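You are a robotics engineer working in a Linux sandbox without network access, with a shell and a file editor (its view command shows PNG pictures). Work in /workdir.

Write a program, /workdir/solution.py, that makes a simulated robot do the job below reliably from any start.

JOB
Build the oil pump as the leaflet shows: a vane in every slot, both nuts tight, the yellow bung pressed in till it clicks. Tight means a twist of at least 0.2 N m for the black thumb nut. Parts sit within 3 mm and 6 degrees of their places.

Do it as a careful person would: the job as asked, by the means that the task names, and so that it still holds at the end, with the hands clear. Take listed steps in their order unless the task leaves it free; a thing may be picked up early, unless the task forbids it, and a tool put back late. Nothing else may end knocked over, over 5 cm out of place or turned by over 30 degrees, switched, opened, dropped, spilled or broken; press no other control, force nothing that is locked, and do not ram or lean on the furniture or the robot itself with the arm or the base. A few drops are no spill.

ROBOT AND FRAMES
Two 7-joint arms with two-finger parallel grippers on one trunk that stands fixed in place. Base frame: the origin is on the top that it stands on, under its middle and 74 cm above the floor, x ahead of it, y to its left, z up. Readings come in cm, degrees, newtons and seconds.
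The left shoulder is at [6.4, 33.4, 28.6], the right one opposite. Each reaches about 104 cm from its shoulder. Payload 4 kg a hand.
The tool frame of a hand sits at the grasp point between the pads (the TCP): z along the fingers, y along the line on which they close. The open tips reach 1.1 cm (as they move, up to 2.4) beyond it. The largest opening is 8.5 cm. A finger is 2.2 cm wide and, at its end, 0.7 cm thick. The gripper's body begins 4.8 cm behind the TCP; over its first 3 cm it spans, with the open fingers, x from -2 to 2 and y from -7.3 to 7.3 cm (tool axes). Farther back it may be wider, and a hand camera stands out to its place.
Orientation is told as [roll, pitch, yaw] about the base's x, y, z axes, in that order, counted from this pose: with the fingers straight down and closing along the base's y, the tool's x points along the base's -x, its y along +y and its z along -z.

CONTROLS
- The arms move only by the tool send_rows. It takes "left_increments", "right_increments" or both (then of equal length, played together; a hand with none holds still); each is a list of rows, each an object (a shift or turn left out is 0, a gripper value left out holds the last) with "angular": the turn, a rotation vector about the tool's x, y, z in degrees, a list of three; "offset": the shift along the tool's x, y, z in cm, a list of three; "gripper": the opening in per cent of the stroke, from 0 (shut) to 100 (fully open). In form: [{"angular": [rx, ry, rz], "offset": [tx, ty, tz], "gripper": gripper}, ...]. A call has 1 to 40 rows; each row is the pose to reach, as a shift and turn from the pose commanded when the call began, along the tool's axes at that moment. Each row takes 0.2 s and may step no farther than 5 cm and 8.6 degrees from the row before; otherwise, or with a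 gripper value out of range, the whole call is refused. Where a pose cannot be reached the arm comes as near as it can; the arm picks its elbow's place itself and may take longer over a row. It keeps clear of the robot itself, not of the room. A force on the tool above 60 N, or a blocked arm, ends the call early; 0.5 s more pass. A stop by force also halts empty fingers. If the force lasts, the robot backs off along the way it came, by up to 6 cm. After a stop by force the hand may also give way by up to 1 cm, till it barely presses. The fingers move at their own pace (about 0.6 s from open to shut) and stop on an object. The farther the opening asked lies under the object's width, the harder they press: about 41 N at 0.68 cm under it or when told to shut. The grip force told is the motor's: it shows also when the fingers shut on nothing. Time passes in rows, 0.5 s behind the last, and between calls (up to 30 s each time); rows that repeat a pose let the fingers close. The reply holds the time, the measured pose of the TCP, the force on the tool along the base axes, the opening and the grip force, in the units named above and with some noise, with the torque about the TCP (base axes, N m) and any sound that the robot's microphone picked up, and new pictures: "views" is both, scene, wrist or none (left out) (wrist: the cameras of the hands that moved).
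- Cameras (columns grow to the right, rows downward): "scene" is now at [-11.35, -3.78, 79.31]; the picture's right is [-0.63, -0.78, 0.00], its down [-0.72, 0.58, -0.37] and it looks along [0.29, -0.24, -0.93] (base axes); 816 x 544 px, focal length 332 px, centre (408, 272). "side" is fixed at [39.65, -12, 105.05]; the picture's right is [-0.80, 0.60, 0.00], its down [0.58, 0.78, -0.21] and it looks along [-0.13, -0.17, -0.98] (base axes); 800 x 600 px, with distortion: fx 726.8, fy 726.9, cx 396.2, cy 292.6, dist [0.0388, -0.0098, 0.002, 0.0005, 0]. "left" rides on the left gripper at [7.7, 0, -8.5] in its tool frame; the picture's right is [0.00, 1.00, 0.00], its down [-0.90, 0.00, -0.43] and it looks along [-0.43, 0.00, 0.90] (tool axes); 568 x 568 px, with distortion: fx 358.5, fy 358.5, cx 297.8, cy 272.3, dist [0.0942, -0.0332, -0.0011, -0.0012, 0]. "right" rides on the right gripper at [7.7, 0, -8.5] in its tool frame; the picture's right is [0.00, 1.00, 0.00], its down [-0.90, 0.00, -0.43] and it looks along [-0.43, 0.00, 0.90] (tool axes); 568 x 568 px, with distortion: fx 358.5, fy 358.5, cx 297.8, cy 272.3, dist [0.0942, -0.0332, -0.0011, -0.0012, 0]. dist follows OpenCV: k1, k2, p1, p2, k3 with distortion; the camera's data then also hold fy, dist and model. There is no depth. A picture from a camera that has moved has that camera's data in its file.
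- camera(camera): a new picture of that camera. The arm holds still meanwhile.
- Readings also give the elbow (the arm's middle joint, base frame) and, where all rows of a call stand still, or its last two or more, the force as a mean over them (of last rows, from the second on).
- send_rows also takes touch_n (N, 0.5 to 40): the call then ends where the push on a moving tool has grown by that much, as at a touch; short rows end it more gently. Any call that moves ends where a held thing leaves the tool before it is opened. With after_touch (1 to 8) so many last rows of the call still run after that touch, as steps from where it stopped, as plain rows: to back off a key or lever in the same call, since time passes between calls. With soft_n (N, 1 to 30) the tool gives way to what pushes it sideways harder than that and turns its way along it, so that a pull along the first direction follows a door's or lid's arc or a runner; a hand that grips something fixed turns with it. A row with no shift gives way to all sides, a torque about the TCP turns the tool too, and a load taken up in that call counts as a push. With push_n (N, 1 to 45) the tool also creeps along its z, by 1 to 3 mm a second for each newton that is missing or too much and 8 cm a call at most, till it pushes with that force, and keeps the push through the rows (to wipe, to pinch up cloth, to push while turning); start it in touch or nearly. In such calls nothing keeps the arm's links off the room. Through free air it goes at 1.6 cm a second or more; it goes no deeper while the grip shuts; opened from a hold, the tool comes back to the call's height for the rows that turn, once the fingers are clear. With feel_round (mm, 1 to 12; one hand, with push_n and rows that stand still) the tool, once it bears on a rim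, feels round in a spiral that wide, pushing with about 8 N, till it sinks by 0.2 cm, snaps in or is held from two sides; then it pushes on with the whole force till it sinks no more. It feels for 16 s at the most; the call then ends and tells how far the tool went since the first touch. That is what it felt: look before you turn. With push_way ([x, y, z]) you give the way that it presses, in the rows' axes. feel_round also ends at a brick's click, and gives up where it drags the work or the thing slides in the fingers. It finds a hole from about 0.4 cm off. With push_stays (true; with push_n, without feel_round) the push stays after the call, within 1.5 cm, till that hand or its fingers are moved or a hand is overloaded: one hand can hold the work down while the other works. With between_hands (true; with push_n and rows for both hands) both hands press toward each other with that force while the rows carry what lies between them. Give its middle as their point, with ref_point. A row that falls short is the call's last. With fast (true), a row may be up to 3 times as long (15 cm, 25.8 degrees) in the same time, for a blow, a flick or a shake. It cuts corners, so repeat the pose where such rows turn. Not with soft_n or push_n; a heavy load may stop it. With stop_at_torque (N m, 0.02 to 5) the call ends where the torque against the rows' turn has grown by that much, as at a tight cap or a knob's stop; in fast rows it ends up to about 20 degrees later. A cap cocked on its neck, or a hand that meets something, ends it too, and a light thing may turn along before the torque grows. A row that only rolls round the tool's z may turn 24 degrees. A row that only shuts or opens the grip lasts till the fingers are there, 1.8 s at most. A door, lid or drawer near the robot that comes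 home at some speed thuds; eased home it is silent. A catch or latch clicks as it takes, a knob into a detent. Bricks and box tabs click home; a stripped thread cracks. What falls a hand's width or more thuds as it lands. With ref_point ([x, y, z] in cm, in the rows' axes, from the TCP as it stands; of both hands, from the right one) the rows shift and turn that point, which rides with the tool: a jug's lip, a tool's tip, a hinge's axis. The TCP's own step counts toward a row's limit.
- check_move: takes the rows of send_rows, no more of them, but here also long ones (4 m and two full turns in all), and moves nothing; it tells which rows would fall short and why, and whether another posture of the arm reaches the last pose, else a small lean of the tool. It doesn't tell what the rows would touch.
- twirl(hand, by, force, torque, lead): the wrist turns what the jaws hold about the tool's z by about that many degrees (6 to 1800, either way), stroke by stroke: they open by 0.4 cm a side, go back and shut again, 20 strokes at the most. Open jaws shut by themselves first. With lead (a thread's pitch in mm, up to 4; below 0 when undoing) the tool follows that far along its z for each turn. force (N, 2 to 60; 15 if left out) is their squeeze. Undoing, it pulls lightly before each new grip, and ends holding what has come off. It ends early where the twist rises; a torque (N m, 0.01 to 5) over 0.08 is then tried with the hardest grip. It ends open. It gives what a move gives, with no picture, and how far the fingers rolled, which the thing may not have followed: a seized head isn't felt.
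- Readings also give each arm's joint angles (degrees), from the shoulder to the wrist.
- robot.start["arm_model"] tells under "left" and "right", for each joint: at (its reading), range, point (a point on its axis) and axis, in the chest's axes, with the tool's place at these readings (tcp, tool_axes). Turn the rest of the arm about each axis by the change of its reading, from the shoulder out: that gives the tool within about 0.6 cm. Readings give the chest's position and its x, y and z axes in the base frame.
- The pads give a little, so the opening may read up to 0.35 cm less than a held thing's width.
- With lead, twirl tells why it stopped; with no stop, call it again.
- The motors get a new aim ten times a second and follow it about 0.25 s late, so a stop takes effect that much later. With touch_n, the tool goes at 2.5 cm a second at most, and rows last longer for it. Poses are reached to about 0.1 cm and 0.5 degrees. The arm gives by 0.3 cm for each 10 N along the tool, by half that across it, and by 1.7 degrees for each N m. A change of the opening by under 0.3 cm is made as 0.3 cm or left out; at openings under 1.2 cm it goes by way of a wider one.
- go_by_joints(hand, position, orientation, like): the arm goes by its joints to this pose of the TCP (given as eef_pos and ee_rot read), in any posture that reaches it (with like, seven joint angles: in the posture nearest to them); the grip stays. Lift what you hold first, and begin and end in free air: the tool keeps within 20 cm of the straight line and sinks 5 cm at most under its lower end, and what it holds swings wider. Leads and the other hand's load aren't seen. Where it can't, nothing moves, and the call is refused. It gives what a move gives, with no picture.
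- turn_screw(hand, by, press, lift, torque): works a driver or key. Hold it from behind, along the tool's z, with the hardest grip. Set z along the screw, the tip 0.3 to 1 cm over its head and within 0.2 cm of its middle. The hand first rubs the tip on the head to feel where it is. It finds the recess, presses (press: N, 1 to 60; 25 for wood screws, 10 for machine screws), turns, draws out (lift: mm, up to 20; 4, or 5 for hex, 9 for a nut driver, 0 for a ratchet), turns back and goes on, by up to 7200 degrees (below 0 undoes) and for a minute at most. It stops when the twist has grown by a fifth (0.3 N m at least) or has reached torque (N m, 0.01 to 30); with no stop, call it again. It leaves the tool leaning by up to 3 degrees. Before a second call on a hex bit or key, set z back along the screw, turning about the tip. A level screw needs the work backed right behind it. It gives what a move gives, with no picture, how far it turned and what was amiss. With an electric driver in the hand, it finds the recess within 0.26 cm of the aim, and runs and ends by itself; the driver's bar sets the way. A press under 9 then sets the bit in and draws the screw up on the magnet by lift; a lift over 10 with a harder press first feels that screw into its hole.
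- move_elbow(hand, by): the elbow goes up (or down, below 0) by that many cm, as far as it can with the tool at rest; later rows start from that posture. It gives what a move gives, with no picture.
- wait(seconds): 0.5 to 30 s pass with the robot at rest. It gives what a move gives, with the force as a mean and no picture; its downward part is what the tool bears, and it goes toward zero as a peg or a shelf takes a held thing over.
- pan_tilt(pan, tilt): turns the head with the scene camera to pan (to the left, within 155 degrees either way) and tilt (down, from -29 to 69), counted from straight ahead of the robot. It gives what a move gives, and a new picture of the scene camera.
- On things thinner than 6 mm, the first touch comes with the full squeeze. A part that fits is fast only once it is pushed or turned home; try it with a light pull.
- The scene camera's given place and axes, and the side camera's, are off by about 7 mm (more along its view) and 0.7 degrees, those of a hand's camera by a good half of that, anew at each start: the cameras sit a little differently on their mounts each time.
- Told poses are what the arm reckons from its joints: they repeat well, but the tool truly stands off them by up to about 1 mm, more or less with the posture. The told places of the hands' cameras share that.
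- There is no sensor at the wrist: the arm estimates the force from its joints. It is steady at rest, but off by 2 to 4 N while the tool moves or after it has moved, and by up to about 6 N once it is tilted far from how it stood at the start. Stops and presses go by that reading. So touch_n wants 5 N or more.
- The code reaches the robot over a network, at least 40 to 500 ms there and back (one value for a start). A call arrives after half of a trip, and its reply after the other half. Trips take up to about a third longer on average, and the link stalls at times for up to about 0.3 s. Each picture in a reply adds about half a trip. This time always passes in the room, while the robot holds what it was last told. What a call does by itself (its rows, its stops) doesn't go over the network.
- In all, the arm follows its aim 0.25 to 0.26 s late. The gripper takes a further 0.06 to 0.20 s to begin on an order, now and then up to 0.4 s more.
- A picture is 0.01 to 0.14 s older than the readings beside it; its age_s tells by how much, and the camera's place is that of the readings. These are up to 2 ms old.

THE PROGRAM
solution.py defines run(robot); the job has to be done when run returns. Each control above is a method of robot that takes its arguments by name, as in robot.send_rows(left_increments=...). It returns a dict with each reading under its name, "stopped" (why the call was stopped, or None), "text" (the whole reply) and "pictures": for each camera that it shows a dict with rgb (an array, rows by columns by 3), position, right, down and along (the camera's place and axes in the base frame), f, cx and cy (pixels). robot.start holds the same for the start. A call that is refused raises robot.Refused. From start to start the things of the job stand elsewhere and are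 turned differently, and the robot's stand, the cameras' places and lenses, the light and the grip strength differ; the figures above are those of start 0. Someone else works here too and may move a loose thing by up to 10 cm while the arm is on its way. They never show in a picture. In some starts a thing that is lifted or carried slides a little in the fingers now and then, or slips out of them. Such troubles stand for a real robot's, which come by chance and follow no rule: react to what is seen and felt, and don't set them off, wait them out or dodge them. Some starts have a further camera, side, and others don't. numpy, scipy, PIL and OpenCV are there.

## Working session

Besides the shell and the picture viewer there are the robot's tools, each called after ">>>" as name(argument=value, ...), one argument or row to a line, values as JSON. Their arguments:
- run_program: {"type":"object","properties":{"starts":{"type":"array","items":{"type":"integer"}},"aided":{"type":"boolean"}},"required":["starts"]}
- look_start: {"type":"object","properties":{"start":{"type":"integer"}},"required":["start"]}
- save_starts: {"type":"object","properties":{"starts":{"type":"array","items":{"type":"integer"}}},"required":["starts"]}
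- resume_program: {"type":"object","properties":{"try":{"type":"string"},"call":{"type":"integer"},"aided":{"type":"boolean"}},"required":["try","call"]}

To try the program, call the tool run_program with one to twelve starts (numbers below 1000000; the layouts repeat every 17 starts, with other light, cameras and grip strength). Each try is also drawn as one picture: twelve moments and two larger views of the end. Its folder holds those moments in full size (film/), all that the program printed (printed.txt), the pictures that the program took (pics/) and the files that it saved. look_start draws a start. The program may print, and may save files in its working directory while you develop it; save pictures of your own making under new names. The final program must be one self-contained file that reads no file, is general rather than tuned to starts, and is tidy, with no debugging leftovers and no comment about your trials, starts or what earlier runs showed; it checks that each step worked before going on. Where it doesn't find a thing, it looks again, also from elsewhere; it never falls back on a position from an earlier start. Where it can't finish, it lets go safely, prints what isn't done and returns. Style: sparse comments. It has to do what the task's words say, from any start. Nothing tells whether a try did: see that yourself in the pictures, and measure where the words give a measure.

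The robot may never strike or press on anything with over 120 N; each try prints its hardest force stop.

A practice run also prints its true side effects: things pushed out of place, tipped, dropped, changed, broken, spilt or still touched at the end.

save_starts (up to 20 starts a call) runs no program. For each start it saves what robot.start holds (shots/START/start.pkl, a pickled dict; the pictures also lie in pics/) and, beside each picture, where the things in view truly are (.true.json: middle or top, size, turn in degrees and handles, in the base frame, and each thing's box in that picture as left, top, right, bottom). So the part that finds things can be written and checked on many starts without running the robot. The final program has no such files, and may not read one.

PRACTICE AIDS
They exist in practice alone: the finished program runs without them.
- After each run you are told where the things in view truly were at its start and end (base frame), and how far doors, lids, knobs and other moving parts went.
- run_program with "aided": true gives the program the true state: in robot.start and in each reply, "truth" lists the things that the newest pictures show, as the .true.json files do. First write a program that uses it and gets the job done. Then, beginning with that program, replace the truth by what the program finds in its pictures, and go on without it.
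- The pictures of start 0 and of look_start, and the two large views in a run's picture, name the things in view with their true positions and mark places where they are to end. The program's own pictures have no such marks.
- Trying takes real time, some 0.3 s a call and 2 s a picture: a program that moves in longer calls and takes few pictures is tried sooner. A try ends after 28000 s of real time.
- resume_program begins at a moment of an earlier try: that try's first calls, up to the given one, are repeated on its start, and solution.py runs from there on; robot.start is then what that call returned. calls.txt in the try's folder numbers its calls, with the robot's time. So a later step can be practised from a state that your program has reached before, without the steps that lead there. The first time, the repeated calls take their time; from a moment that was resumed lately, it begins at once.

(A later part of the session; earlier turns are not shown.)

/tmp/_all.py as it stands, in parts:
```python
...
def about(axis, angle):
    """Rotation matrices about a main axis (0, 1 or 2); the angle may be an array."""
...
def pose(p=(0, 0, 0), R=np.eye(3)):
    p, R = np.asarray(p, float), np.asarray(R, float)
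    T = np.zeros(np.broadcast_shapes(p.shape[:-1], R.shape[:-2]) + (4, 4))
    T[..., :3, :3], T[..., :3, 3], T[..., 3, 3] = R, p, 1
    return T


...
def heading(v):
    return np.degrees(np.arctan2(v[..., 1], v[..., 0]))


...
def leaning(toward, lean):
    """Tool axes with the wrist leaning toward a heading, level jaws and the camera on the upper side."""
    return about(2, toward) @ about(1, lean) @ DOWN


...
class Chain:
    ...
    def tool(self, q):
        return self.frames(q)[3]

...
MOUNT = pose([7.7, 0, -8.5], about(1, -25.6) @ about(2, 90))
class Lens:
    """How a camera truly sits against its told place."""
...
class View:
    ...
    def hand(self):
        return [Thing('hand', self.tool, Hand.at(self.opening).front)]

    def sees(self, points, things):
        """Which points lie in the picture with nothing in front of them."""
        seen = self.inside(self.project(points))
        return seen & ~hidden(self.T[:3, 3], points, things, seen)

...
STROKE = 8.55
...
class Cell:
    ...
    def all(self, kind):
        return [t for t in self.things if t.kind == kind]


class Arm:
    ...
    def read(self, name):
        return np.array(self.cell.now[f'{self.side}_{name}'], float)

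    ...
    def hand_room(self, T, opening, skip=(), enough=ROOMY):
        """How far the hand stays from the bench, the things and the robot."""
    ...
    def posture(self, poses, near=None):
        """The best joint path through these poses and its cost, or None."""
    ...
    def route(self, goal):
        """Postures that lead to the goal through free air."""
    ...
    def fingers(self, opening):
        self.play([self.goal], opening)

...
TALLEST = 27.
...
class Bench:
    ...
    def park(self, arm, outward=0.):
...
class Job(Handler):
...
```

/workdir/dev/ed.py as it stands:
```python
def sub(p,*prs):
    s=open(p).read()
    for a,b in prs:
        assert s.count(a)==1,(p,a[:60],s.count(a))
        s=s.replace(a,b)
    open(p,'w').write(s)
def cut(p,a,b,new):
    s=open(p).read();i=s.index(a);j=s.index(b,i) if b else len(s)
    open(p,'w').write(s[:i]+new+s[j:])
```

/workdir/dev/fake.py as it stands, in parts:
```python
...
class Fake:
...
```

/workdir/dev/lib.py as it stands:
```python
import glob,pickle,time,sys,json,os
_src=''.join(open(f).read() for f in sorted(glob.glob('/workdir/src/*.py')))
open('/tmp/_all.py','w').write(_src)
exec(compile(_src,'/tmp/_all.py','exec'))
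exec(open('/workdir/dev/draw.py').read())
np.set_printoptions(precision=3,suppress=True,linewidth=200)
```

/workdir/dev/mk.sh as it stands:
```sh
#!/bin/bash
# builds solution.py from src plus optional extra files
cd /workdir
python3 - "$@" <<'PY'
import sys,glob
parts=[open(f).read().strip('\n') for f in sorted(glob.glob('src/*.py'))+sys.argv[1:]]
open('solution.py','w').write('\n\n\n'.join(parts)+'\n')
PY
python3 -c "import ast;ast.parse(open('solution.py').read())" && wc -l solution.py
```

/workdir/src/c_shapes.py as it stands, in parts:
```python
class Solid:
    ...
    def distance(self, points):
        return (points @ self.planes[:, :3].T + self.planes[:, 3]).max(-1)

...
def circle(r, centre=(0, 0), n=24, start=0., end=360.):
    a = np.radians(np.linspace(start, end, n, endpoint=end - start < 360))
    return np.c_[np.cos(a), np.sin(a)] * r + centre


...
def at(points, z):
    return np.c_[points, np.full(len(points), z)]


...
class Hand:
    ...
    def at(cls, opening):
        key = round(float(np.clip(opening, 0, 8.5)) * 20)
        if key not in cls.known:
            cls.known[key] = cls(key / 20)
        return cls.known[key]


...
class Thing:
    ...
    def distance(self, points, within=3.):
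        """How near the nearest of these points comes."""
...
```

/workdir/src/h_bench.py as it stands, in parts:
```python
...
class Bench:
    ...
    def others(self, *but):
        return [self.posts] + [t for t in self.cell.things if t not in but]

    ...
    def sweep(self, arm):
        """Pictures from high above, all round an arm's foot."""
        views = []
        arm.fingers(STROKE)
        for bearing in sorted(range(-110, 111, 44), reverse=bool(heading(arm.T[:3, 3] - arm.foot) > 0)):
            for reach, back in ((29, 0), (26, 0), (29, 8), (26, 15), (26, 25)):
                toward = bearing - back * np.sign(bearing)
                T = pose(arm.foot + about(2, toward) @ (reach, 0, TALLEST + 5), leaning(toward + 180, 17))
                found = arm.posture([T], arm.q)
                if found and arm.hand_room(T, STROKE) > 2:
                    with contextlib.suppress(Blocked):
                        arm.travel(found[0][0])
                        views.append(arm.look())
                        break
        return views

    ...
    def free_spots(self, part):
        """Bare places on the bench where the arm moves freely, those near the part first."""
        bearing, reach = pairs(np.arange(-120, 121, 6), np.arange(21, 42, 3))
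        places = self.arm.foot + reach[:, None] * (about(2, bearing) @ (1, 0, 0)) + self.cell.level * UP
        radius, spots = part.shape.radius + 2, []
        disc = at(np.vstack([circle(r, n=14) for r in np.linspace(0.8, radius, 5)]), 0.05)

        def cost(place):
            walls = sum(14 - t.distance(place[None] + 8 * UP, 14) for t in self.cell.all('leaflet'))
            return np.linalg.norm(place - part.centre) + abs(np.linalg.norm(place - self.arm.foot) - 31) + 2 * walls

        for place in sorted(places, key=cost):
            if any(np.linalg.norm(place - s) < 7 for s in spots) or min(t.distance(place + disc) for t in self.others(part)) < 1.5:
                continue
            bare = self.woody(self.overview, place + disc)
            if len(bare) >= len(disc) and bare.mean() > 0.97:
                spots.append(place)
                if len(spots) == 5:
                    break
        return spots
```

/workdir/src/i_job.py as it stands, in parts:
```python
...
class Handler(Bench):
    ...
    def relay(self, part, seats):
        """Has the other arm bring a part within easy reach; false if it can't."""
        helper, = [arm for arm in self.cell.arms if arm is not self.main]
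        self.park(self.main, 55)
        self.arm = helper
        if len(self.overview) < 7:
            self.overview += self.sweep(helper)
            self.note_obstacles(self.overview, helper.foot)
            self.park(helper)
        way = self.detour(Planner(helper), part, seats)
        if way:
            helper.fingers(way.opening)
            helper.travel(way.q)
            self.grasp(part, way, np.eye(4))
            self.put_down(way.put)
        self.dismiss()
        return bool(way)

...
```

```bash
cd /workdir && cat > dev/t18.py <<'EOF'
exec(open('/workdir/dev/lib.py').read());exec(open('/workdir/dev/fake.py').read())
for k in (0,8):
    j=Job(Fake(k));cell=j.cell;cell.level=TALLEST
    for arm in cell.arms: j.park(arm)
    for arm in cell.arms:
        s=-np.sign(arm.foot[1])
        for bearing,reach,lean in itertools.product((120,130,140,150),(22,26,29,33),(17,)):
            T=pose(arm.foot+about(2,s*bearing)@(reach,0,TALLEST+5),leaning(s*bearing+180,lean))
            found=arm.posture([T],arm.q);room=arm.hand_room(T,STROKE)
            if found and room>2:
                p=dict(cell.now['pictures'][arm.side]);v=View(p,Lens(),T,STROKE);v.told=T@MOUNT
                vis=[v.sees(at(np.array(c)+circle(r,n=12),0),[j.posts,*v.hand()]).sum() for c in ((-17,2),(-17,-8)) for r in (2.5,5)]
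                try: n=len(arm.route(found[0][0]))
                except Blocked: n='blocked'
                print(k,arm.side,bearing,reach,T[:3,3].round(),round(found[1],2),vis,n)
        j.park(arm)
EOF
python3 dev/t18.py
```

```text
0 left 120 22 [-5. 14. 32.] 0.46 [np.int64(12), np.int64(12), np.int64(9), np.int64(7)] 1
0 left 130 22 [-8. 16. 32.] 0.51 [np.int64(12), np.int64(12), np.int64(10), np.int64(8)] 2
0 left 130 26 [-11.  13.  32.] 0.57 [np.int64(12), np.int64(12), np.int64(12), np.int64(12)] 3
0 left 130 29 [-13.  11.  32.] 0.59 [np.int64(12), np.int64(12), np.int64(12), np.int64(12)] 2
0 left 140 22 [-11.  19.  32.] 0.56 [np.int64(12), np.int64(12), np.int64(12), np.int64(10)] 2
0 left 140 26 [-14.  16.  32.] 0.62 [np.int64(12), np.int64(12), np.int64(12), np.int64(12)] 3
0 left 140 29 [-16.  14.  32.] 0.64 [np.int64(12), np.int64(12), np.int64(12), np.int64(12)] 2
0 left 140 33 [-19.  12.  32.] 0.66 [np.int64(12), np.int64(12), np.int64(12), np.int64(12)] 3
0 left 150 22 [-13.  22.  32.] 0.61 [np.int64(12), np.int64(12), np.int64(12), np.int64(12)] 2
0 left 150 26 [-17.  20.  32.] 0.67 [np.int64(12), np.int64(12), np.int64(12), np.int64(12)] 2
0 left 150 29 [-19.  18.  32.] 0.69 [np.int64(12), np.int64(12), np.int64(12), np.int64(12)] 2
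0 left 150 33 [-23.  17.  32.] 0.71 [np.int64(12), np.int64(12), np.int64(12), np.int64(12)] 3
0 right 120 22 [ -5. -14.  32.] 0.46 [np.int64(12), np.int64(12), np.int64(12), np.int64(12)] 1
0 right 130 22 [ -8. -16.  32.] 0.51 [np.int64(12), np.int64(12), np.int64(12), np.int64(12)] 2
0 right 130 26 [-11. -13.  32.] 0.57 [np.int64(12), np.int64(12), np.int64(12), np.int64(12)] 3
0 right 130 29 [-13. -11.  32.] 0.59 [np.int64(12), np.int64(12), np.int64(12), np.int64(12)] 2
0 right 140 22 [-11. -19.  32.] 0.56 [np.int64(12), np.int64(12), np.int64(12), np.int64(12)] 2
0 right 140 26 [-14. -16.  32.] 0.62 [np.int64(12), np.int64(12), np.int64(12), np.int64(12)] 3
0 right 140 29 [-16. -14.  32.] 0.64 [np.int64(12), np.int64(12), np.int64(12), np.int64(12)] 2
0 right 140 33 [-19. -12.  32.] 0.66 [np.int64(12), np.int64(12), np.int64(12), np.int64(12)] 3
0 right 150 22 [-13. -22.  32.] 0.61 [np.int64(12), np.int64(12), np.int64(12), np.int64(12)] 2
0 right 150 26 [-17. -20.  32.] 0.67 [np.int64(12), np.int64(12), np.int64(12), np.int64(12)] 2
0 right 150 29 [-19. -18.  32.] 0.69 [np.int64(12), np.int64(12), np.int64(12), np.int64(12)] 2
0 right 150 33 [-23. -17.  32.] 0.71 [np.int64(12), np.int64(12), np.int64(12), np.int64(12)] 3
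8 left 120 22 [-5. 14. 32.] 0.46 [np.int64(12), np.int64(12), np.int64(9), np.int64(7)] 1
8 left 130 22 [-8. 16. 32.] 0.51 [np.int64(12), np.int64(12), np.int64(10), np.int64(8)] 2
8 left 130 26 [-11.  13.  32.] 0.57 [np.int64(12), np.int64(12), np.int64(12), np.int64(12)] 3
8 left 130 29 [-13.  11.  32.] 0.59 [np.int64(12), np.int64(12), np.int64(12), np.int64(12)] 2
8 left 140 22 [-11.  19.  32.] 0.56 [np.int64(12), np.int64(12), np.int64(12), np.int64(10)] 2
8 left 140 26 [-14.  16.  32.] 0.62 [np.int64(12), np.int64(12), np.int64(12), np.int64(12)] 3
8 left 140 29 [-16.  14.  32.] 0.64 [np.int64(12), np.int64(12), np.int64(12), np.int64(12)] 2
8 left 140 33 [-19.  12.  32.] 0.66 [np.int64(12), np.int64(12), np.int64(12), np.int64(12)] 3
8 left 150 22 [-13.  22.  32.] 0.61 [np.int64(12), np.int64(12), np.int64(12), np.int64(12)] 2
8 left 150 26 [-17.  20.  32.] 0.67 [np.int64(12), np.int64(12), np.int64(12), np.int64(12)] 2
8 left 150 29 [-19.  18.  32.] 0.69 [np.int64(12), np.int64(12), np.int64(12), np.int64(12)] 2
8 left 150 33 [-23.  17.  32.] 0.71 [np.int64(12), np.int64(12), np.int64(12), np.int64(12)] 3
8 right 120 22 [ -5. -14.  32.] 0.46 [np.int64(12), np.int64(12), np.int64(12), np.int64(12)] 1
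8 right 130 22 [ -8. -16.  32.] 0.51 [np.int64(12), np.int64(12), np.int64(12), np.int64(12)] 2
8 right 130 26 [-11. -13.  32.] 0.57 [np.int64(12), np.int64(12), np.int64(12), np.int64(12)] 3
8 right 130 29 [-13. -11.  32.] 0.59 [np.int64(12), np.int64(12), np.int64(12), np.int64(12)] 2
8 right 140 22 [-11. -19.  32.] 0.56 [np.int64(12), np.int64(12), np.int64(12), np.int64(12)] 2
8 right 140 26 [-14. -16.  32.] 0.62 [np.int64(12), np.int64(12), np.int64(12), np.int64(12)] 3
8 right 140 29 [-16. -14.  32.] 0.64 [np.int64(12), np.int64(12), np.int64(12), np.int64(12)] 2
8 right 140 33 [-19. -12.  32.] 0.66 [np.int64(12), np.int64(12), np.int64(12), np.int64(12)] 3
8 right 150 22 [-13. -22.  32.] 0.61 [np.int64(12), np.int64(12), np.int64(12), np.int64(12)] 2
8 right 150 26 [-17. -20.  32.] 0.67 [np.int64(12), np.int64(12), np.int64(12), np.int64(12)] 2
8 right 150 29 [-19. -18.  32.] 0.69 [np.int64(12), np.int64(12), np.int64(12), np.int64(12)] 2
8 right 150 33 [-23. -17.  32.] 0.71 [np.int64(12), np.int64(12), np.int64(12), np.int64(12)] 3
```

```bash
cd /workdir && python3 - <<'EOF'
exec(open('dev/ed.py').read())
sub('src/h_bench.py',
('''        """Pictures from high above, all round an arm's foot."""
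        views = []
        arm.fingers(STROKE)
        for bearing in sorted(range(-110, 111, 44), reverse=bool(heading(arm.T[:3, 3] - arm.foot) > 0)):
            for reach, back in ((29, 0), (26, 0), (29, 8), (26, 15), (26, 25)):
                toward = bearing - back * np.sign(bearing)
''','''        """Pictures from high above, all round an arm's foot and behind the head's post."""
        views = []
        stations = [[(bearing - back * np.sign(bearing), reach) for reach, back in ((29, 0), (26, 0), (29, 8), (26, 15), (26, 25))]
                    for bearing in range(-110, 111, 44)] + [[(-120 * np.sign(arm.foot[1]), 22)]]
        arm.fingers(STROKE)
        for options in sorted(stations, reverse=bool(heading(arm.T[:3, 3] - arm.foot) > 0)):
            for toward, reach in options:
'''))
sub('src/i_job.py',("if len(self.overview) < 7:","if all(view.lens is not helper.lens for view in self.overview):"))
EOF
awk 'length>130{print FILENAME": "FNR": "length}' src/*.py; sed -n 55,75p src/h_bench.py
```

```text
src/h_bench.py: 55: 131
src/h_bench.py: 294: 131
        stations = [[(bearing - back * np.sign(bearing), reach) for reach, back in ((29, 0), (26, 0), (29, 8), (26, 15), (26, 25))]
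                    for bearing in range(-110, 111, 44)] + [[(-120 * np.sign(arm.foot[1]), 22)]]
        arm.fingers(STROKE)
        for options in sorted(stations, reverse=bool(heading(arm.T[:3, 3] - arm.foot) > 0)):
            for toward, reach in options:
                T = pose(arm.foot + about(2, toward) @ (reach, 0, TALLEST + 5), leaning(toward + 180, 17))
                found = arm.posture([T], arm.q)
                if found and arm.hand_room(T, STROKE) > 2:
                    with contextlib.suppress(Blocked):
                        arm.travel(found[0][0])
                        views.append(arm.look())
                        break
        return views

    def note_obstacles(self, views, centre):
        for leaflet in find_leaflets(views, centre, self.others()):
            if all(np.linalg.norm(leaflet.centre - t.centre) > 20 for t in self.cell.all('leaflet')):
                self.cell.things.append(leaflet)
        for pot in find_pots(views, centre, self.others()):
            if all(pot.clearance(t) > 0 for t in self.cell.things):
                self.cell.things.append(pot)
```

```bash
cd /workdir && python3 - <<'EOF'
exec(open('dev/ed.py').read())
sub('src/h_bench.py',
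('''        views = []
        stations = [[(bearing - back * np.sign(bearing), reach) for reach, back in ((29, 0), (26, 0), (29, 8), (26, 15), (26, 25))]
                    for bearing in range(-110, 111, 44)] + [[(-120 * np.sign(arm.foot[1]), 22)]]
''','''        views, tries = [], ((29, 0), (26, 0), (29, 8), (26, 15), (26, 25))
        stations = [[(a - back * np.sign(a), reach) for reach, back in tries] for a in range(-110, 111, 44)]
        stations.append([(-120 * np.sign(arm.foot[1]), 22)])
'''),
('''            if any(np.linalg.norm(place - s) < 7 for s in spots) or min(t.distance(place + disc) for t in self.others(part)) < 1.5:
''','''            if (any(np.linalg.norm(place - s) < 7 for s in spots)
                    or min(t.distance(place + disc) for t in self.others(part)) < 1.5):
'''))
EOF
python3 - <<'EOF'
exec(open('/workdir/dev/lib.py').read());exec(open('/workdir/dev/fake.py').read())
for k in (0,1,3,8):
    j=Job(Fake(k));cell=j.cell;cell.level=TALLEST
    for arm in cell.arms: j.park(arm)
    for arm in cell.arms:
        n=cell.robot.calls;vs=j.sweep(arm);print(k,arm.side,[v.tool[:2,3].round().tolist() for v in vs],cell.robot.calls-n);j.park(arm)
EOF
dev/mk.sh dev/tail.py
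```

```text
0 left [[-5.0, 14.0], [4.0, 7.0], [18.0, 7.0], [33.0, 22.0], [33.0, 44.0], [18.0, 59.0], [-4.0, 60.0]] 10
0 right [[-5.0, -14.0], [4.0, -7.0], [18.0, -7.0], [33.0, -22.0], [33.0, -44.0], [18.0, -59.0], [-4.0, -60.0]] 10
1 left [[-5.0, 14.0], [4.0, 7.0], [18.0, 6.0], [33.0, 22.0], [33.0, 44.0], [18.0, 59.0], [-4.0, 60.0]] 10
1 right [[-4.0, -60.0], [18.0, -60.0], [33.0, -44.0], [33.0, -22.0], [18.0, -7.0], [4.0, -7.0], [-5.0, -14.0]] 11
3 left [[-5.0, 14.0], [4.0, 7.0], [18.0, 7.0], [33.0, 22.0], [33.0, 44.0], [18.0, 60.0], [-4.0, 60.0]] 10
3 right [[-4.0, -60.0], [18.0, -59.0], [33.0, -44.0], [33.0, -22.0], [18.0, -6.0], [4.0, -7.0], [-5.0, -14.0]] 11
8 left [[-4.0, 60.0], [18.0, 59.0], [33.0, 44.0], [33.0, 22.0], [18.0, 7.0], [4.0, 7.0], [-5.0, 14.0]] 11
8 right [[-4.0, -60.0], [18.0, -59.0], [33.0, -44.0], [33.0, -22.0], [18.0, -7.0], [4.0, -7.0], [-5.0, -14.0]] 11
2733 solution.py
```

>>> run_program(
  starts=[85,93,98,86,88,101],
)

```text
start 85: the program ran to its end; ended at 1505 s after 580 calls; force stops 0; side effects: none; picture: runs/047_start85/film.png
truly, at the start (base frame, cm): port plate middle [20.0, -62.5, 2.2], turned 90.0 degrees; port plate middle [11.0, -62.5, 2.2], turned 90.0 degrees; cam ring middle [27.0, -44.1, 1.2], turned -123.0 degrees; pump vane middle [18.5, -15.2, 1.8], turned -180.0 degrees; pump vane middle [18.5, -11.0, 1.8], turned -180.0 degrees; pump vane middle [18.5, -6.8, 1.8], turned -180.0 degrees; pump vane middle [11.0, -15.2, 1.8], turned -180.0 degrees; pump vane middle [11.0, -11.0, 1.8], turned -180.0 degrees; pump vane middle [11.0, -6.8, 1.8], turned -180.0 degrees; pump cover middle [27.4, -23.8, 0.9], turned -55.0 degrees; black thumb nut middle [15.6, -23.2, 0.8], turned -143.0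 degrees; black thumb nut middle [30.3, -34.8, 0.8], turned -137.0 degrees; priming bung middle [-4.9, -6.4, 1.0], turned -147.0 degrees
truly, at the end (base frame, cm): port plate middle [16.5, -36.0, 3.1], turned 90.0 degrees; port plate middle [16.5, -36.0, 6.1], turned 90.0 degrees; cam ring middle [16.5, -36.0, 4.6], turned 90.0 degrees; pump vane middle [17.9, -36.8, 4.6], turned 150.0 degrees; pump vane middle [17.9, -35.3, 4.6], turned -152.0 degrees; pump vane middle [15.2, -35.2, 4.6], turned 149.0 degrees; pump vane middle [15.2, -36.8, 4.6], turned -150.0 degrees; pump vane middle [16.5, -37.7, 4.6], turned 90.0 degrees; pump vane middle [16.5, -34.5, 4.6], turned 88.0 degrees; pump cover middle [16.5, -36.0, 7.2], turned -90.0 degrees; black thumb nut middle [16.5, -32.0, 8.3], turned 113.0 degrees; black thumb nut middle [16.5, -40.0, 8.3], turned 151.0 degrees; priming bung middle [16.5, -36.0, 8.2], turned -135.0 degrees; spares box right side middle [30.9, 33.3, 0.2], turned to 0.0 degrees (shut 90.0, open 0.0); spares box middle [21.0, 33.3, 0.2], turned 0.0 degrees; spares box front wall middle [21.0, 23.4, 0.2], turned to -0.0 degrees (shut 90.0, open 0.0)
truly, parts that move: spares box right side turns from 90 (shut) to 0 (open) degrees: 0 at the start, 0 to 0 on the way, 0 at the end; spares box right front ear turns from 90 (shut) to 0 (open) degrees: -0 at the start, -0 to -0 on the way, -0 at the end; spares box inner wall turns from 90 (shut) to 0 (open) degrees: 0 at the start, 0 to 0 on the way, 0 at the end; spares box wall top turns from 90 (shut) to 0 (open) degrees: -0 at the start, -0 to -0 on the way, -0 at the end; spares box front wall turns from 90 (shut) to 0 (open) degrees: -0 at the start, -0 to -0 on the way, -0 at the end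; spares box right back ear turns from 90 (shut) to 0 (open) degrees: 0 at the start, 0 to 0 on the way, 0 at the end; spares box left front ear turns from 90 (shut) to 0 (open) degrees: -0 at the start, -0 to -0 on the way, -0 at the end; spares box right lid wing turns from 90 (shut) to 0 (open) degrees: 0 at the start, 0 to 0 on the way, 0 at the end

start 93: the program ran to its end; ended at 1272 s after 507 calls; force stops 0; side effects: none; picture: runs/047_start93/film.png
truly, at the start (base frame, cm): port plate middle [20.0, -62.5, 2.2], turned 90.0 degrees; port plate middle [11.0, -62.5, 2.2], turned 90.0 degrees; pump rotor middle [29.9, -56.5, 1.2], turned -175.0 degrees; cam ring middle [29.9, -41.5, 1.2], turned 3.0 degrees; pump vane middle [18.5, -15.2, 1.8], turned -180.0 degrees; pump vane middle [18.5, -11.0, 1.8], turned -180.0 degrees; pump vane middle [18.5, -6.8, 1.8], turned -180.0 degrees; pump vane middle [11.0, -15.2, 1.8], turned -180.0 degrees; pump vane middle [11.0, -11.0, 1.8], turned -180.0 degrees; pump vane middle [11.0, -6.8, 1.8], turned -180.0 degrees; pump cover middle [12.1, -48.0, 0.9], turned -3.0 degrees; black thumb nut middle [2.7, -15.4, 0.8], turned 63.0 degrees; black thumb nut middle [19.9, 1.1, 0.8], turned 176.0 degrees; priming bung middle [11.5, -23.2, 1.0], turned -125.0 degrees
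truly, at the end (base frame, cm): port plate middle [16.6, -36.0, 6.1], turned 90.0 degrees; port plate middle [16.5, -36.0, 3.1], turned 90.0 degrees; pump rotor middle [16.5, -36.0, 4.6], turned -150.0 degrees; cam ring middle [16.6, -36.0, 4.6], turned -90.0 degrees; pump vane middle [17.9, -36.8, 4.6], turned 149.0 degrees; pump vane middle [17.8, -35.2, 4.6], turned -150.0 degrees; pump vane middle [15.2, -35.2, 4.6], turned 150.0 degrees; pump vane middle [15.2, -36.8, 4.6], turned -150.0 degrees; pump vane middle [16.5, -37.7, 4.6], turned 90.0 degrees; pump vane middle [16.6, -34.4, 4.6], turned 90.0 degrees; pump cover middle [16.5, -36.0, 7.2], turned -90.0 degrees; black thumb nut middle [16.5, -32.0, 8.3], turned -89.0 degrees; black thumb nut middle [16.5, -40.0, 8.3], turned -137.0 degrees; priming bung middle [16.6, -36.0, 8.2], turned 106.0 degrees; spares box right side middle [30.9, 33.3, 0.2], turned to 0.0 degrees (shut 90.0, open 0.0); spares box right front ear middle [30.9, 23.2, 0.2], turned to -0.0 degrees (shut 90.0, open 0.0)
truly, parts that move: spares box right side turns from 90 (shut) to 0 (open) degrees: 0 at the start, 0 to 0 on the way, 0 at the end; spares box right front ear turns from 90 (shut) to 0 (open) degrees: -0 at the start, -0 to -0 on the way, -0 at the end; spares box inner wall turns from 90 (shut) to 0 (open) degrees: 0 at the start, 0 to 0 on the way, 0 at the end; spares box wall top turns from 90 (shut) to 0 (open) degrees: -0 at the start, -0 to -0 on the way, -0 at the end

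start 98: the program ran to its end; ended at 1599 s after 629 calls; force stops 0; side effects: none; picture: runs/047_start98/film.png
truly, at the start (base frame, cm): port plate middle [15.0, 77.5, 2.2], turned -90.0 degrees; port plate middle [24.0, 77.5, 2.2], turned -90.0 degrees; pump rotor middle [10.6, 44.1, 1.2], turned -89.0 degrees; cam ring middle [26.5, 62.9, 1.2], turned -4.0 degrees; pump vane middle [16.5, 30.2, 1.8], turned 0.0 degrees; pump vane middle [16.5, 26.0, 1.8], turned 0.0 degrees; pump vane middle [16.5, 21.8, 1.8], turned 0.0 degrees; pump vane middle [24.0, 30.2, 1.8], turned 0.0 degrees; pump vane middle [24.0, 26.0, 1.8], turned 0.0 degrees; pump vane middle [24.0, 21.8, 1.8], turned 0.0 degrees; pump cover middle [11.9, 63.6, 0.9], turned -140.0 degrees; black thumb nut middle [-2.8, 46.2, 0.8], turned 59.0 degrees; black thumb nut middle [11.8, 25.4, 0.8], turned 84.0 degrees; priming bung middle [25.5, 10.3, 1.0], turned 16.0 degrees; pump leaflet middle [46.2, 52.8, 13.3], turned -82.0 degrees; pen pot middle [52.0, 13.0, 4.9], turned -90.0 degrees
truly, at the end (base frame, cm): port plate middle [18.5, 51.0, 6.1], turned 90.0 degrees; port plate middle [18.5, 51.0, 3.1], turned 90.0 degrees; pump rotor middle [18.5, 51.0, 4.6], turned -30.0 degrees; cam ring middle [18.5, 51.0, 4.6], turned 90.0 degrees; pump vane middle [17.2, 51.8, 4.6], turned 150.0 degrees; pump vane middle [18.5, 49.5, 4.6], turned 91.0 degrees; pump vane middle [19.9, 50.3, 4.6], turned -30.0 degrees; pump vane middle [19.9, 51.8, 4.6], turned 28.0 degrees; pump vane middle [18.5, 52.6, 4.6], turned 90.0 degrees; pump vane middle [17.1, 50.2, 4.6], turned 30.0 degrees; pump cover middle [18.5, 51.0, 7.2], turned -91.0 degrees; black thumb nut middle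 [18.5, 55.0, 8.3], turned 153.0 degrees; black thumb nut middle [18.5, 47.0, 8.3], turned 90.0 degrees; priming bung middle [18.5, 51.0, 8.2], turned 149.0 degrees; box leaflet middle [44.9, -25.0, 13.3], turned -90.0 degrees; pump leaflet middle [46.2, 52.8, 13.3], turned -82.0 degrees
truly, parts that move: spares box left side turns from 90 (shut) to 0 (open) degrees: 0 at the start, 0 to 0 on the way, 0 at the end; spares box inner wall turns from 90 (shut) to 0 (open) degrees: 0 at the start, 0 to 0 on the way, 0 at the end; spares box right front ear turns from 90 (shut) to 0 (open) degrees: -0 at the start, -0 to -0 on the way, -0 at the end; spares box wall top turns from 90 (shut) to 0 (open) degrees: -0 at the start, -0 to -0 on the way, -0 at the end; spares box left front ear turns from 90 (shut) to 0 (open) degrees: -0 at the start, -0 to -0 on the way, -0 at the end

start 86: the program ran to its end; ended at 1409 s after 508 calls; force stops 0; side effects: none; picture: runs/047_start86/film.png
truly, at the start (base frame, cm): port plate middle [20.0, -72.5, 2.2], turned 90.0 degrees; port plate middle [11.0, -72.5, 2.2], turned 90.0 degrees; pump rotor middle [31.6, -69.3, 1.2], turned 157.0 degrees; cam ring middle [25.7, -58.5, 1.2], turned -54.0 degrees; pump vane middle [18.5, -25.2, 1.8], turned -180.0 degrees; pump vane middle [18.5, -21.0, 1.8], turned -180.0 degrees; pump vane middle [18.5, -16.8, 1.8], turned -180.0 degrees; pump vane middle [11.0, -25.2, 1.8], turned -180.0 degrees; pump vane middle [11.0, -21.0, 1.8], turned -180.0 degrees; pump vane middle [11.0, -16.8, 1.8], turned -180.0 degrees; pump cover middle [8.6, -45.0, 0.9], turned -57.0 degrees; black thumb nut middle [22.5, -31.6, 0.8], turned -63.0 degrees; black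 thumb nut middle [36.7, -51.2, 0.8], turned 13.0 degrees; priming bung middle [35.6, -38.4, 1.0], turned -159.0 degrees; pump leaflet middle [-11.8, -43.6, 13.3], turned 94.0 degrees; spares box right front ear middle [30.9, 13.2, 0.2], turned to -0.0 degrees (shut 90.0, open 0.0)
truly, at the end (base frame, cm): port plate middle [16.5, -45.9, 6.1], turned -90.0 degrees; port plate middle [16.5, -46.0, 3.1], turned 90.0 degrees; pump rotor middle [16.5, -46.0, 4.6], turned 90.0 degrees; cam ring middle [16.5, -45.9, 4.6], turned -90.0 degrees; pump vane middle [16.5, -47.6, 4.6], turned 90.0 degrees; pump vane middle [16.5, -44.5, 4.6], turned 91.0 degrees; pump vane middle [17.8, -46.8, 4.6], turned 150.0 degrees; pump vane middle [17.9, -45.2, 4.6], turned -151.0 degrees; pump vane middle [15.2, -45.2, 4.6], turned 149.0 degrees; pump vane middle [15.2, -46.8, 4.6], turned -152.0 degrees; pump cover middle [16.5, -46.0, 7.2], turned 90.0 degrees; black thumb nut middle [16.5, -50.0, 8.3], turned -172.0 degrees; black thumb nut middle [16.5, -42.0, 8.3], turned 160.0 degrees; priming bung middle [16.5, -46.0, 8.2], turned 3.0 degrees; spares box right side middle [30.9, 23.3, 0.2], turned to 0.0 degrees (shut 90.0, open 0.0); spares box middle [21.0, 23.3, 0.2], turned 0.0 degrees
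truly, parts that move: spares box right front ear turns from 90 (shut) to 0 (open) degrees: -0 at the start, -0 to -0 on the way, -0 at the end; spares box right side turns from 90 (shut) to 0 (open) degrees: 0 at the start, 0 to 0 on the way, 0 at the end; spares box inner wall turns from 90 (shut) to 0 (open) degrees: 0 at the start, 0 to 0 on the way, 0 at the end; spares box wall top turns from 90 (shut) to 0 (open) degrees: -0 at the start, -0 to -0 on the way, -0 at the end; spares box left front ear turns from 90 (shut) to 0 (open) degrees: -0 at the start, -0 to -0 on the way, -0 at the end

start 88: the program ran to its end; ended at 1225 s after 502 calls; force stops 0; side effects: none; picture: runs/047_start88/film.png
truly, at the start (base frame, cm): port plate middle [15.0, 77.5, 2.2], turned -90.0 degrees; port plate middle [24.0, 77.5, 2.2], turned -90.0 degrees; pump rotor middle [6.9, 44.1, 1.2], turned 118.0 degrees; cam ring middle [3.8, 69.3, 1.2], turned 104.0 degrees; pump vane middle [16.5, 30.2, 1.8], turned 0.0 degrees; pump vane middle [16.5, 26.0, 1.8], turned 0.0 degrees; pump vane middle [16.5, 21.8, 1.8], turned 0.0 degrees; pump vane middle [24.0, 30.2, 1.8], turned 0.0 degrees; pump vane middle [24.0, 26.0, 1.8], turned 0.0 degrees; pump vane middle [24.0, 21.8, 1.8], turned 0.0 degrees; pump cover middle [19.7, 13.3, 0.9], turned 77.0 degrees; black thumb nut middle [16.7, 63.5, 0.8], turned -114.0 degrees; black thumb nut middle [33.3, 29.9, 0.8], turned 135.0 degrees; priming bung middle [13.4, 27.1, 1.0], turned -116.0 degrees; pump leaflet middle [40.7, 60.6, 13.3], turned -96.0 degrees; pen pot middle [52.0, 13.0, 4.9], turned -90.0 degrees
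truly, at the end (base frame, cm): port plate middle [18.5, 51.0, 3.1], turned 90.0 degrees; port plate middle [18.5, 51.0, 6.1], turned 90.0 degrees; pump rotor middle [18.5, 51.0, 4.6], turned 150.0 degrees; cam ring middle [18.5, 51.0, 4.6], turned -90.0 degrees; pump vane middle [17.1, 51.8, 4.6], turned 149.0 degrees; pump vane middle [18.5, 49.5, 4.6], turned 90.0 degrees; pump vane middle [19.8, 50.2, 4.6], turned -28.0 degrees; pump vane middle [19.8, 51.8, 4.6], turned 31.0 degrees; pump vane middle [18.5, 52.6, 4.6], turned 90.0 degrees; pump vane middle [17.2, 50.3, 4.6], turned 30.0 degrees; pump cover middle [18.5, 51.0, 7.2], turned -90.0 degrees; black thumb nut middle [18.5, 55.0, 8.3], turned -140.0 degrees; black thumb nut middle [18.5, 47.0, 8.3], turned 39.0 degrees; priming bung middle [18.5, 51.0, 8.2], turned -1.0 degrees; box leaflet middle [44.9, -25.0, 13.3], turned -90.0 degrees; pump leaflet middle [40.7, 60.6, 13.3], turned -96.0 degrees
truly, parts that move: spares box left side turns from 90 (shut) to 0 (open) degrees: 0 at the start, 0 to 0 on the way, 0 at the end; spares box inner wall turns from 90 (shut) to 0 (open) degrees: 0 at the start, 0 to 0 on the way, 0 at the end; spares box right front ear turns from 90 (shut) to 0 (open) degrees: -0 at the start, -0 to -0 on the way, -0 at the end; spares box wall top turns from 90 (shut) to 0 (open) degrees: -0 at the start, -0 to -0 on the way, -0 at the end

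start 101: the program ran to its end; ended at 2117 s after 882 calls; force stops 0; side effects: none; picture: runs/047_start101/film.png
truly, at the start (base frame, cm): port plate middle [20.0, -62.5, 2.2], turned 90.0 degrees; port plate middle [11.0, -62.5, 2.2], turned 90.0 degrees; pump rotor middle [25.6, -27.9, 1.2], turned -8.0 degrees; cam ring middle [22.6, -48.0, 1.2], turned -62.0 degrees; pump vane middle [18.5, -15.2, 1.8], turned -180.0 degrees; pump vane middle [18.5, -11.0, 1.8], turned -180.0 degrees; pump vane middle [18.5, -6.8, 1.8], turned -180.0 degrees; pump vane middle [11.0, -15.2, 1.8], turned -180.0 degrees; pump vane middle [11.0, -11.0, 1.8], turned -180.0 degrees; pump vane middle [11.0, -6.8, 1.8], turned -180.0 degrees; pump cover middle [5.3, -16.6, 0.9], turned 98.0 degrees; black thumb nut middle [10.0, -25.6, 0.8], turned 63.0 degrees; black thumb nut middle [24.1, -4.1, 0.8], turned -158.0 degrees; priming bung middle [27.4, -14.1, 1.0], turned -64.0 degrees
truly, at the end (base frame, cm): port plate middle [16.5, -36.0, 6.1], turned 90.0 degrees; port plate middle [16.5, -36.0, 3.1], turned 90.0 degrees; pump rotor middle [16.5, -36.0, 4.6], turned -150.0 degrees; cam ring middle [16.5, -36.0, 4.6], turned -91.0 degrees; pump vane middle [17.8, -36.8, 4.6], turned 148.0 degrees; pump vane middle [17.9, -35.2, 4.6], turned -150.0 degrees; pump vane middle [15.1, -35.2, 4.6], turned 150.0 degrees; pump vane middle [15.2, -36.7, 4.6], turned -151.0 degrees; pump vane middle [16.5, -37.5, 4.6], turned 90.0 degrees; pump vane middle [16.5, -34.5, 4.6], turned 90.0 degrees; pump cover middle [16.5, -36.0, 7.2], turned -91.0 degrees; black thumb nut middle [16.5, -32.0, 8.3], turned -132.0 degrees; black thumb nut middle [16.5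, -40.0, 8.3], turned -120.0 degrees; priming bung middle [27.4, -14.1, 1.0], turned -64.0 degrees; spares box right side middle [30.9, 33.3, 0.2], turned to 0.0 degrees (shut 90.0, open 0.0); spares box right front ear middle [30.9, 23.2, 0.2], turned to -0.0 degrees (shut 90.0, open 0.0)
truly, parts that move: spares box right side turns from 90 (shut) to 0 (open) degrees: 0 at the start, 0 to 0 on the way, 0 at the end; spares box right front ear turns from 90 (shut) to 0 (open) degrees: -0 at the start, -0 to -0 on the way, -0 at the end; spares box inner wall turns from 90 (shut) to 0 (open) degrees: 0 at the start, 0 to 0 on the way, 0 at the end; spares box wall top turns from 90 (shut) to 0 (open) degrees: -0 at the start, -0 to -0 on the way, -0 at the end
Not done: nut, bung (no room to tighten the nut).
```

```bash
cd /workdir; for s in 85 93 98 86 88 101; do echo "=== $s"; grep -E "\*\*|!!|twist|EXC|relay|drag|STOP|end cpu|found|set down|press |pots" runs/047_start$s/log.txt | grep -v '!! call Lost\|!! add Lost' | cut -c1-150; done
```

```text
=== 85
[20 42] pots [array([-18.01,   2.02])]
[244 581] !! grasp Lost the cover couldn't be gripped
[244 581] ** recover the cover couldn't be gripped
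[258 607]   found cover [ 32.87 -28.44   0.89] 0 0.7 
[284 662] ** recover the nut slipped out of the fingers
[297 691] !! travel Blocked no free way for the arm
[299 700]   found nut [ 16.33 -22.71   0.82] 0 0.73 
[390 987]   twist 0.292 bite 46 calls 17
[492 1283]   twist 0.312 bite 46 calls 19
[520 1346] pots [array([-18.01,   2.02])]
[539 1401]   relay True
[539 1401] ** recover the bung has been moved into the open
[554 1439]   found bung [12.1   3.6   1.06] 0 0.86 
[580 1505] end cpu 74 fitted 14
=== 93
[19 36] pots [array([-18.  ,   1.99])]
[354 864]   twist 0.311 bite 46 calls 16
[462 1167]   twist 0.293 bite 45 calls 16
[466 1180] ** recover the bung isn't where it was
[471 1188] !! travel Blocked no free way for the arm
[483 1216]   found bung [  4.11 -23.85   0.99] 56 0.75 
[507 1272] end cpu 50 fitted 14
=== 98
[20 36] pots [array([52.01, 12.98])]
[141 334] ** recover the vane slipped out of the fingers
[155 370]   found vane [16.49 30.25  1.61] 0 0.57 
[375 941]   twist 0.283 bite 46 calls 16
[471 1225]   twist 0.286 bite 46 calls 16
[483 1253] ** recover the bung slipped out of the fingers
[502 1296]   found bung [25.65 46.11  0.9 ] 180 0.58 
[502 1296] plan bung STOP cost 8.6 lean 55 drop 0.12 open 3.40 cpu 6
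[507 1324] ** recover the bung isn't where it was
[524 1362]   found bung [25.64 46.13  0.9 ] 180 0.58 
[524 1362] plan bung STOP cost 8.6 lean 55 drop 0.12 open 3.40 cpu 6
[529 1378] ** recover the bung isn't where it was
[547 1417]   found bung [25.67 46.11  0.9 ] 180 0.58 
[547 1417] plan bung STOP cost 8.6 lean 55 drop 0.12 open 3.40 cpu 5
[552 1433] ** recover the bung isn't where it was
[570 1472]   found bung [25.67 46.11  0.9 ] 180 0.58 
[570 1472] plan bung STOP cost 8.5 lean 55 drop 0.12 open 3.40 cpu 5
[588 1516] plan bung STOP cost 7.9 lean -34 drop 0.07 open 2.55 cpu 4
[593 1529] plan bung STOP cost 7.9 lean -34 drop 0.07 open 2.55 cpu 3
[629 1599] end cpu 109 fitted 14
=== 86
[19 36] pots [array([-16.98,  -7.5 ])]
[241 598] plan cover STOP cost 11.1 lean 60 drop 0.00 open 4.18 cpu 7
[379 1008]   twist 0.306 bite 46 calls 14
[484 1346]   twist 0.268 bite 46 calls 19
[508 1409] end cpu 59 fitted 14
=== 88
[21 38] pots [array([51.99, 13.  ])]
[365 877]   twist 0.284 bite 46 calls 20
[370 885] !! start_nut Lost the nut isn't where it was
[370 885] ** recover the nut isn't where it was
[386 914]   found nut [29.69 21.05  0.64] 0 0.78 
[480 1175]   twist 0.286 bite 46 calls 17
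[502 1225] end cpu 58 fitted 14
=== 101
[20 33] pots [array([-18.51,   2.01])]
[234 464] plan cover STOP cost 5.2 lean 25 drop 0.00 open 8.24 cpu 5
[372 831]   twist 0.288 bite 46 calls 15
[458 1083] !! tighten Trouble no room to tighten the nut
[458 1083] ** recover no room to tighten the nut
[490 1162] !! tighten Trouble no room to tighten the nut
[490 1162] ** recover no room to tighten the nut
[522 1240] !! tighten Trouble no room to tighten the nut
[522 1240] ** recover no room to tighten the nut
[554 1318] !! tighten Trouble no room to tighten the nut
[554 1318] ** recover no room to tighten the nut
[585 1395] !! tighten Trouble no room to tighten the nut
[585 1395] ** recover no room to tighten the nut
[617 1474] !! tighten Trouble no room to tighten the nut
[617 1474] ** recover no room to tighten the nut
[649 1553] !! tighten Trouble no room to tighten the nut
[649 1553] ** recover no room to tighten the nut
[681 1632] !! tighten Trouble no room to tighten the nut
[681 1632] ** recover no room to tighten the nut
[713 1710] !! tighten Trouble no room to tighten the nut
[713 1710] ** recover no room to tighten the nut
[745 1789] !! tighten Trouble no room to tighten the nut
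[745 1789] ** recover no room to tighten the nut
[777 1867] !! tighten Trouble no room to tighten the nut
[777 1867] ** recover no room to tighten the nut
[809 1945] !! tighten Trouble no room to tighten the nut
[809 1945] ** recover no room to tighten the nut
[841 2022] !! tighten Trouble no room to tighten the nut
[841 2022] ** recover no room to tighten the nut
[873 2100] !! tighten Trouble no room to tighten the nut
[882 2117] end cpu 82 fitted 12
```

```bash
cd /workdir && ls runs/047_start101/state* | tail -16 | head -4; sed -n 1,60p dev/t11.py; grep -n "study\|pump " runs/047_start101/log.txt runs/044_start84/log.txt | cut -c1-250;  grep -n "twist" -B8 runs/044_start84/log.txt | tail -10 | cut -c1-200
```

```text
runs/047_start101/state0234.pkl
runs/047_start101/state0270.pkl
runs/047_start101/state0373.pkl
runs/047_start101/state0466.pkl
# coverage of the planner: whole layouts ("L k...") or random drops ("D kind n k...")
exec(open('/workdir/dev/t7.py').read().split("if __name__")[0])
def setup(k):
    f=Fake(k);j=Job(f);cell=j.cell;cell.things=world(k);j.body=cell.all('body')[0]
    j.arm,far=cell.arms if j.body.T[1,3]>0 else cell.arms[::-1]
    j.park(far);j.planner=Planner(j.arm);j.wood=np.ones(3)
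    globals()['shades']=lambda v,p,o:np.ones((len(p),3))
    return j
def chain(j,part,seats):
    out=[];t0=time.time();j.main=j.arm;j.press=lambda *a:None
    for _ in range(7):
        w=j.plan(part,seats)
        if not w:
            hemmed=min(part.clearance(t) for t in j.others(part))<1
            c=part.centre
            if hemmed and j.drag(part): out.append(f'drag{(part.centre-c)[:2]}');continue
            other,=[a for a in j.cell.arms if a is not j.arm];j.park(j.arm,55)
            w=j.detour(Planner(other),part,seats)
            if w: out.append('relay');part.T=w.put.part;continue
            if j.drag(part): out.append(f'drag{(part.centre-c)[:2]}');continue
            return None,'+'.join(out)+f' NONE {time.time()-t0:.0f}s'
        out.append(f'w{w.width:.1f}c{w.cost:.0f}');part.T=w.put.part
        if .1<abs(part.T[2,2])<.9: out[-1]+='tip';part.T=flat(*part.centre[:2],0,30)@resting(part.kind,np.eye(3) if part.kind=='cover' else ON_END,0)
        if w.put.seat in seats: return w,'+'.join(out)+f' {time.time()-t0:.0f}s'
    return None,'+'.join(out)+'LOOP'
def advance(j,upto):
    for kind in ORDER[:upto]:
        if j.loose(kind): p=j.loose(kind)[0]
        else: p=Thing(kind,np.eye(4));j.cell.things.append(p)
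        p.T=j.seats(kind)[0].T;j.fitted.append(p)
if __name__=='__main__':
  if sys.argv[1]=='L':
    for k in map(int,sys.argv[2:]):
        j=setup(k);out=[]
        for kind in ORDER:
            if not j.loose(kind): advance1=Thing(kind,j.seats(kind)[0].T);j.fitted.append(advance1);j.cell.things.append(advance1);continue
            part=j.loose(kind)[0];at_=part.T[:2,3].copy();seats=j.seats(kind);w,msg=chain(j,part,seats)
            if not w: part.T=seats[0].T
            if not w or '+' in msg or w.cost>7: out.append(f'{kind} {at_} {msg}')
            j.fitted.append(part)
        print(k,'; '.join(out),flush=True)
  else:
    kind,n=sys.argv[2],int(sys.argv[3]);tot=bad=0
    for k in map(int,sys.argv[4:]):
        rng=np.random.default_rng(k);j=setup(k);advance(j,ORDER.index(kind))
        if not j.loose(kind): continue
        part=j.loose(kind)[0];src=[t.centre for t in j.loose(kind)];seats=j.seats(kind);out=[]
        for i in range(n):
            R=about(0,180) if 'U' in os.environ else ([np.eye(3)]+FALLEN[kind])[rng.choice(len(FALLEN[kind])+1,p=np.r_[.5,np.ones(len(FALLEN[kind]))/len(FALLEN[kind])*.5])]
            while True:
                s=rng.uniform();p=src[rng.integers(len(src))]*(1-s)+j.body.centre*s+rng.normal(0,4,3)
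                part.T=flat(*p[:2],0,rng.uniform(0,360))@resting(kind,R,0)
                if min(part.clearance(t) for t in j.others(part))>0.02 and np.linalg.norm(part.T[:3,3]-j.arm.foot)>9: break
            near=min(j.others(part),key=part.clearance);c=part.clearance(near);T0=part.T
            w,msg=chain(j,part,seats);tot+=1;bad+=not w
            if not w or '-v' in os.environ.get('V',''): print(k,T0[:2,3],'tilt',round(tilt_of(T0)),'h',round(SHAPES[kind].corners.dot(T0[2,:3]).max()+T0[2,3],1),near.kind,round(c,1),'foot',round(np.linalg.norm(T0[:3,3]-j.arm.foot)),msg,flush=True)
    print('failed',bad,'of',tot)
runs/047_start101/log.txt:2:[20 33] pump [ 16.47 -35.85   0.  ] [ 0.04 -0.02 -0.28 -0.14  0.53 -0.15] [(array([-11.88, -33.54]), np.float64(0.61))]
runs/047_start101/log.txt:11:[34 78] study [ 16.46 -35.95  -0.23] 90.42 [ 0.41  0.19 -0.05 -0.05  0.19 -0.02] [ 20.56 -35.92   1.51]
runs/044_start84/log.txt:2:[16 32] pump [ 16.52 -35.98   0.01] [-0.06 -0.1   0.26 -0.26 -0.04  0.01] [(array([-11.86, -33.31]), np.float64(0.6))]
runs/044_start84/log.txt:11:[26 74] study [ 16.49 -36.    -0.  ] 89.69 [-0.16  0.01  0.38 -0.21 -0.05  0.07] [ 20.59 -36.02   1.75]
--
197-[493 1176]   sight 73 nut True 0.74 [-0.    0.02 -0.18 -0.    0.01 -0.  ] z 7.61
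198-[501 1208]    register [ 0.03  0.03  0.01 -0.07 -0.   -0.01]
199-[501 1208]   sight 74 nut True 0.71 [-0.    0.01 -0.18  0.01 -0.    0.  ] z 7.43
200-[509 1239]    register [-0.02  0.01 -0.02 -0.07  0.03 -0.02]
201-[509 1239]   sight 75 nut True 0.74 [ 0.01  0.01 -0.15 -0.    0.01  0.  ] z 7.28
202-[517 1270]    register [ 0.01  0.02  0.02 -0.04 -0.    0.  ]
203-[517 1270]   sight 76 nut True 0.7 [-0.    0.01  0.    0.01 -0.01  0.  ] z 7.28
204-[523 1285]    register [-0.03  0.05  0.01  0.    0.   -0.08]
205:[540 1307]   twist 0.298 bite 46 calls 16
```

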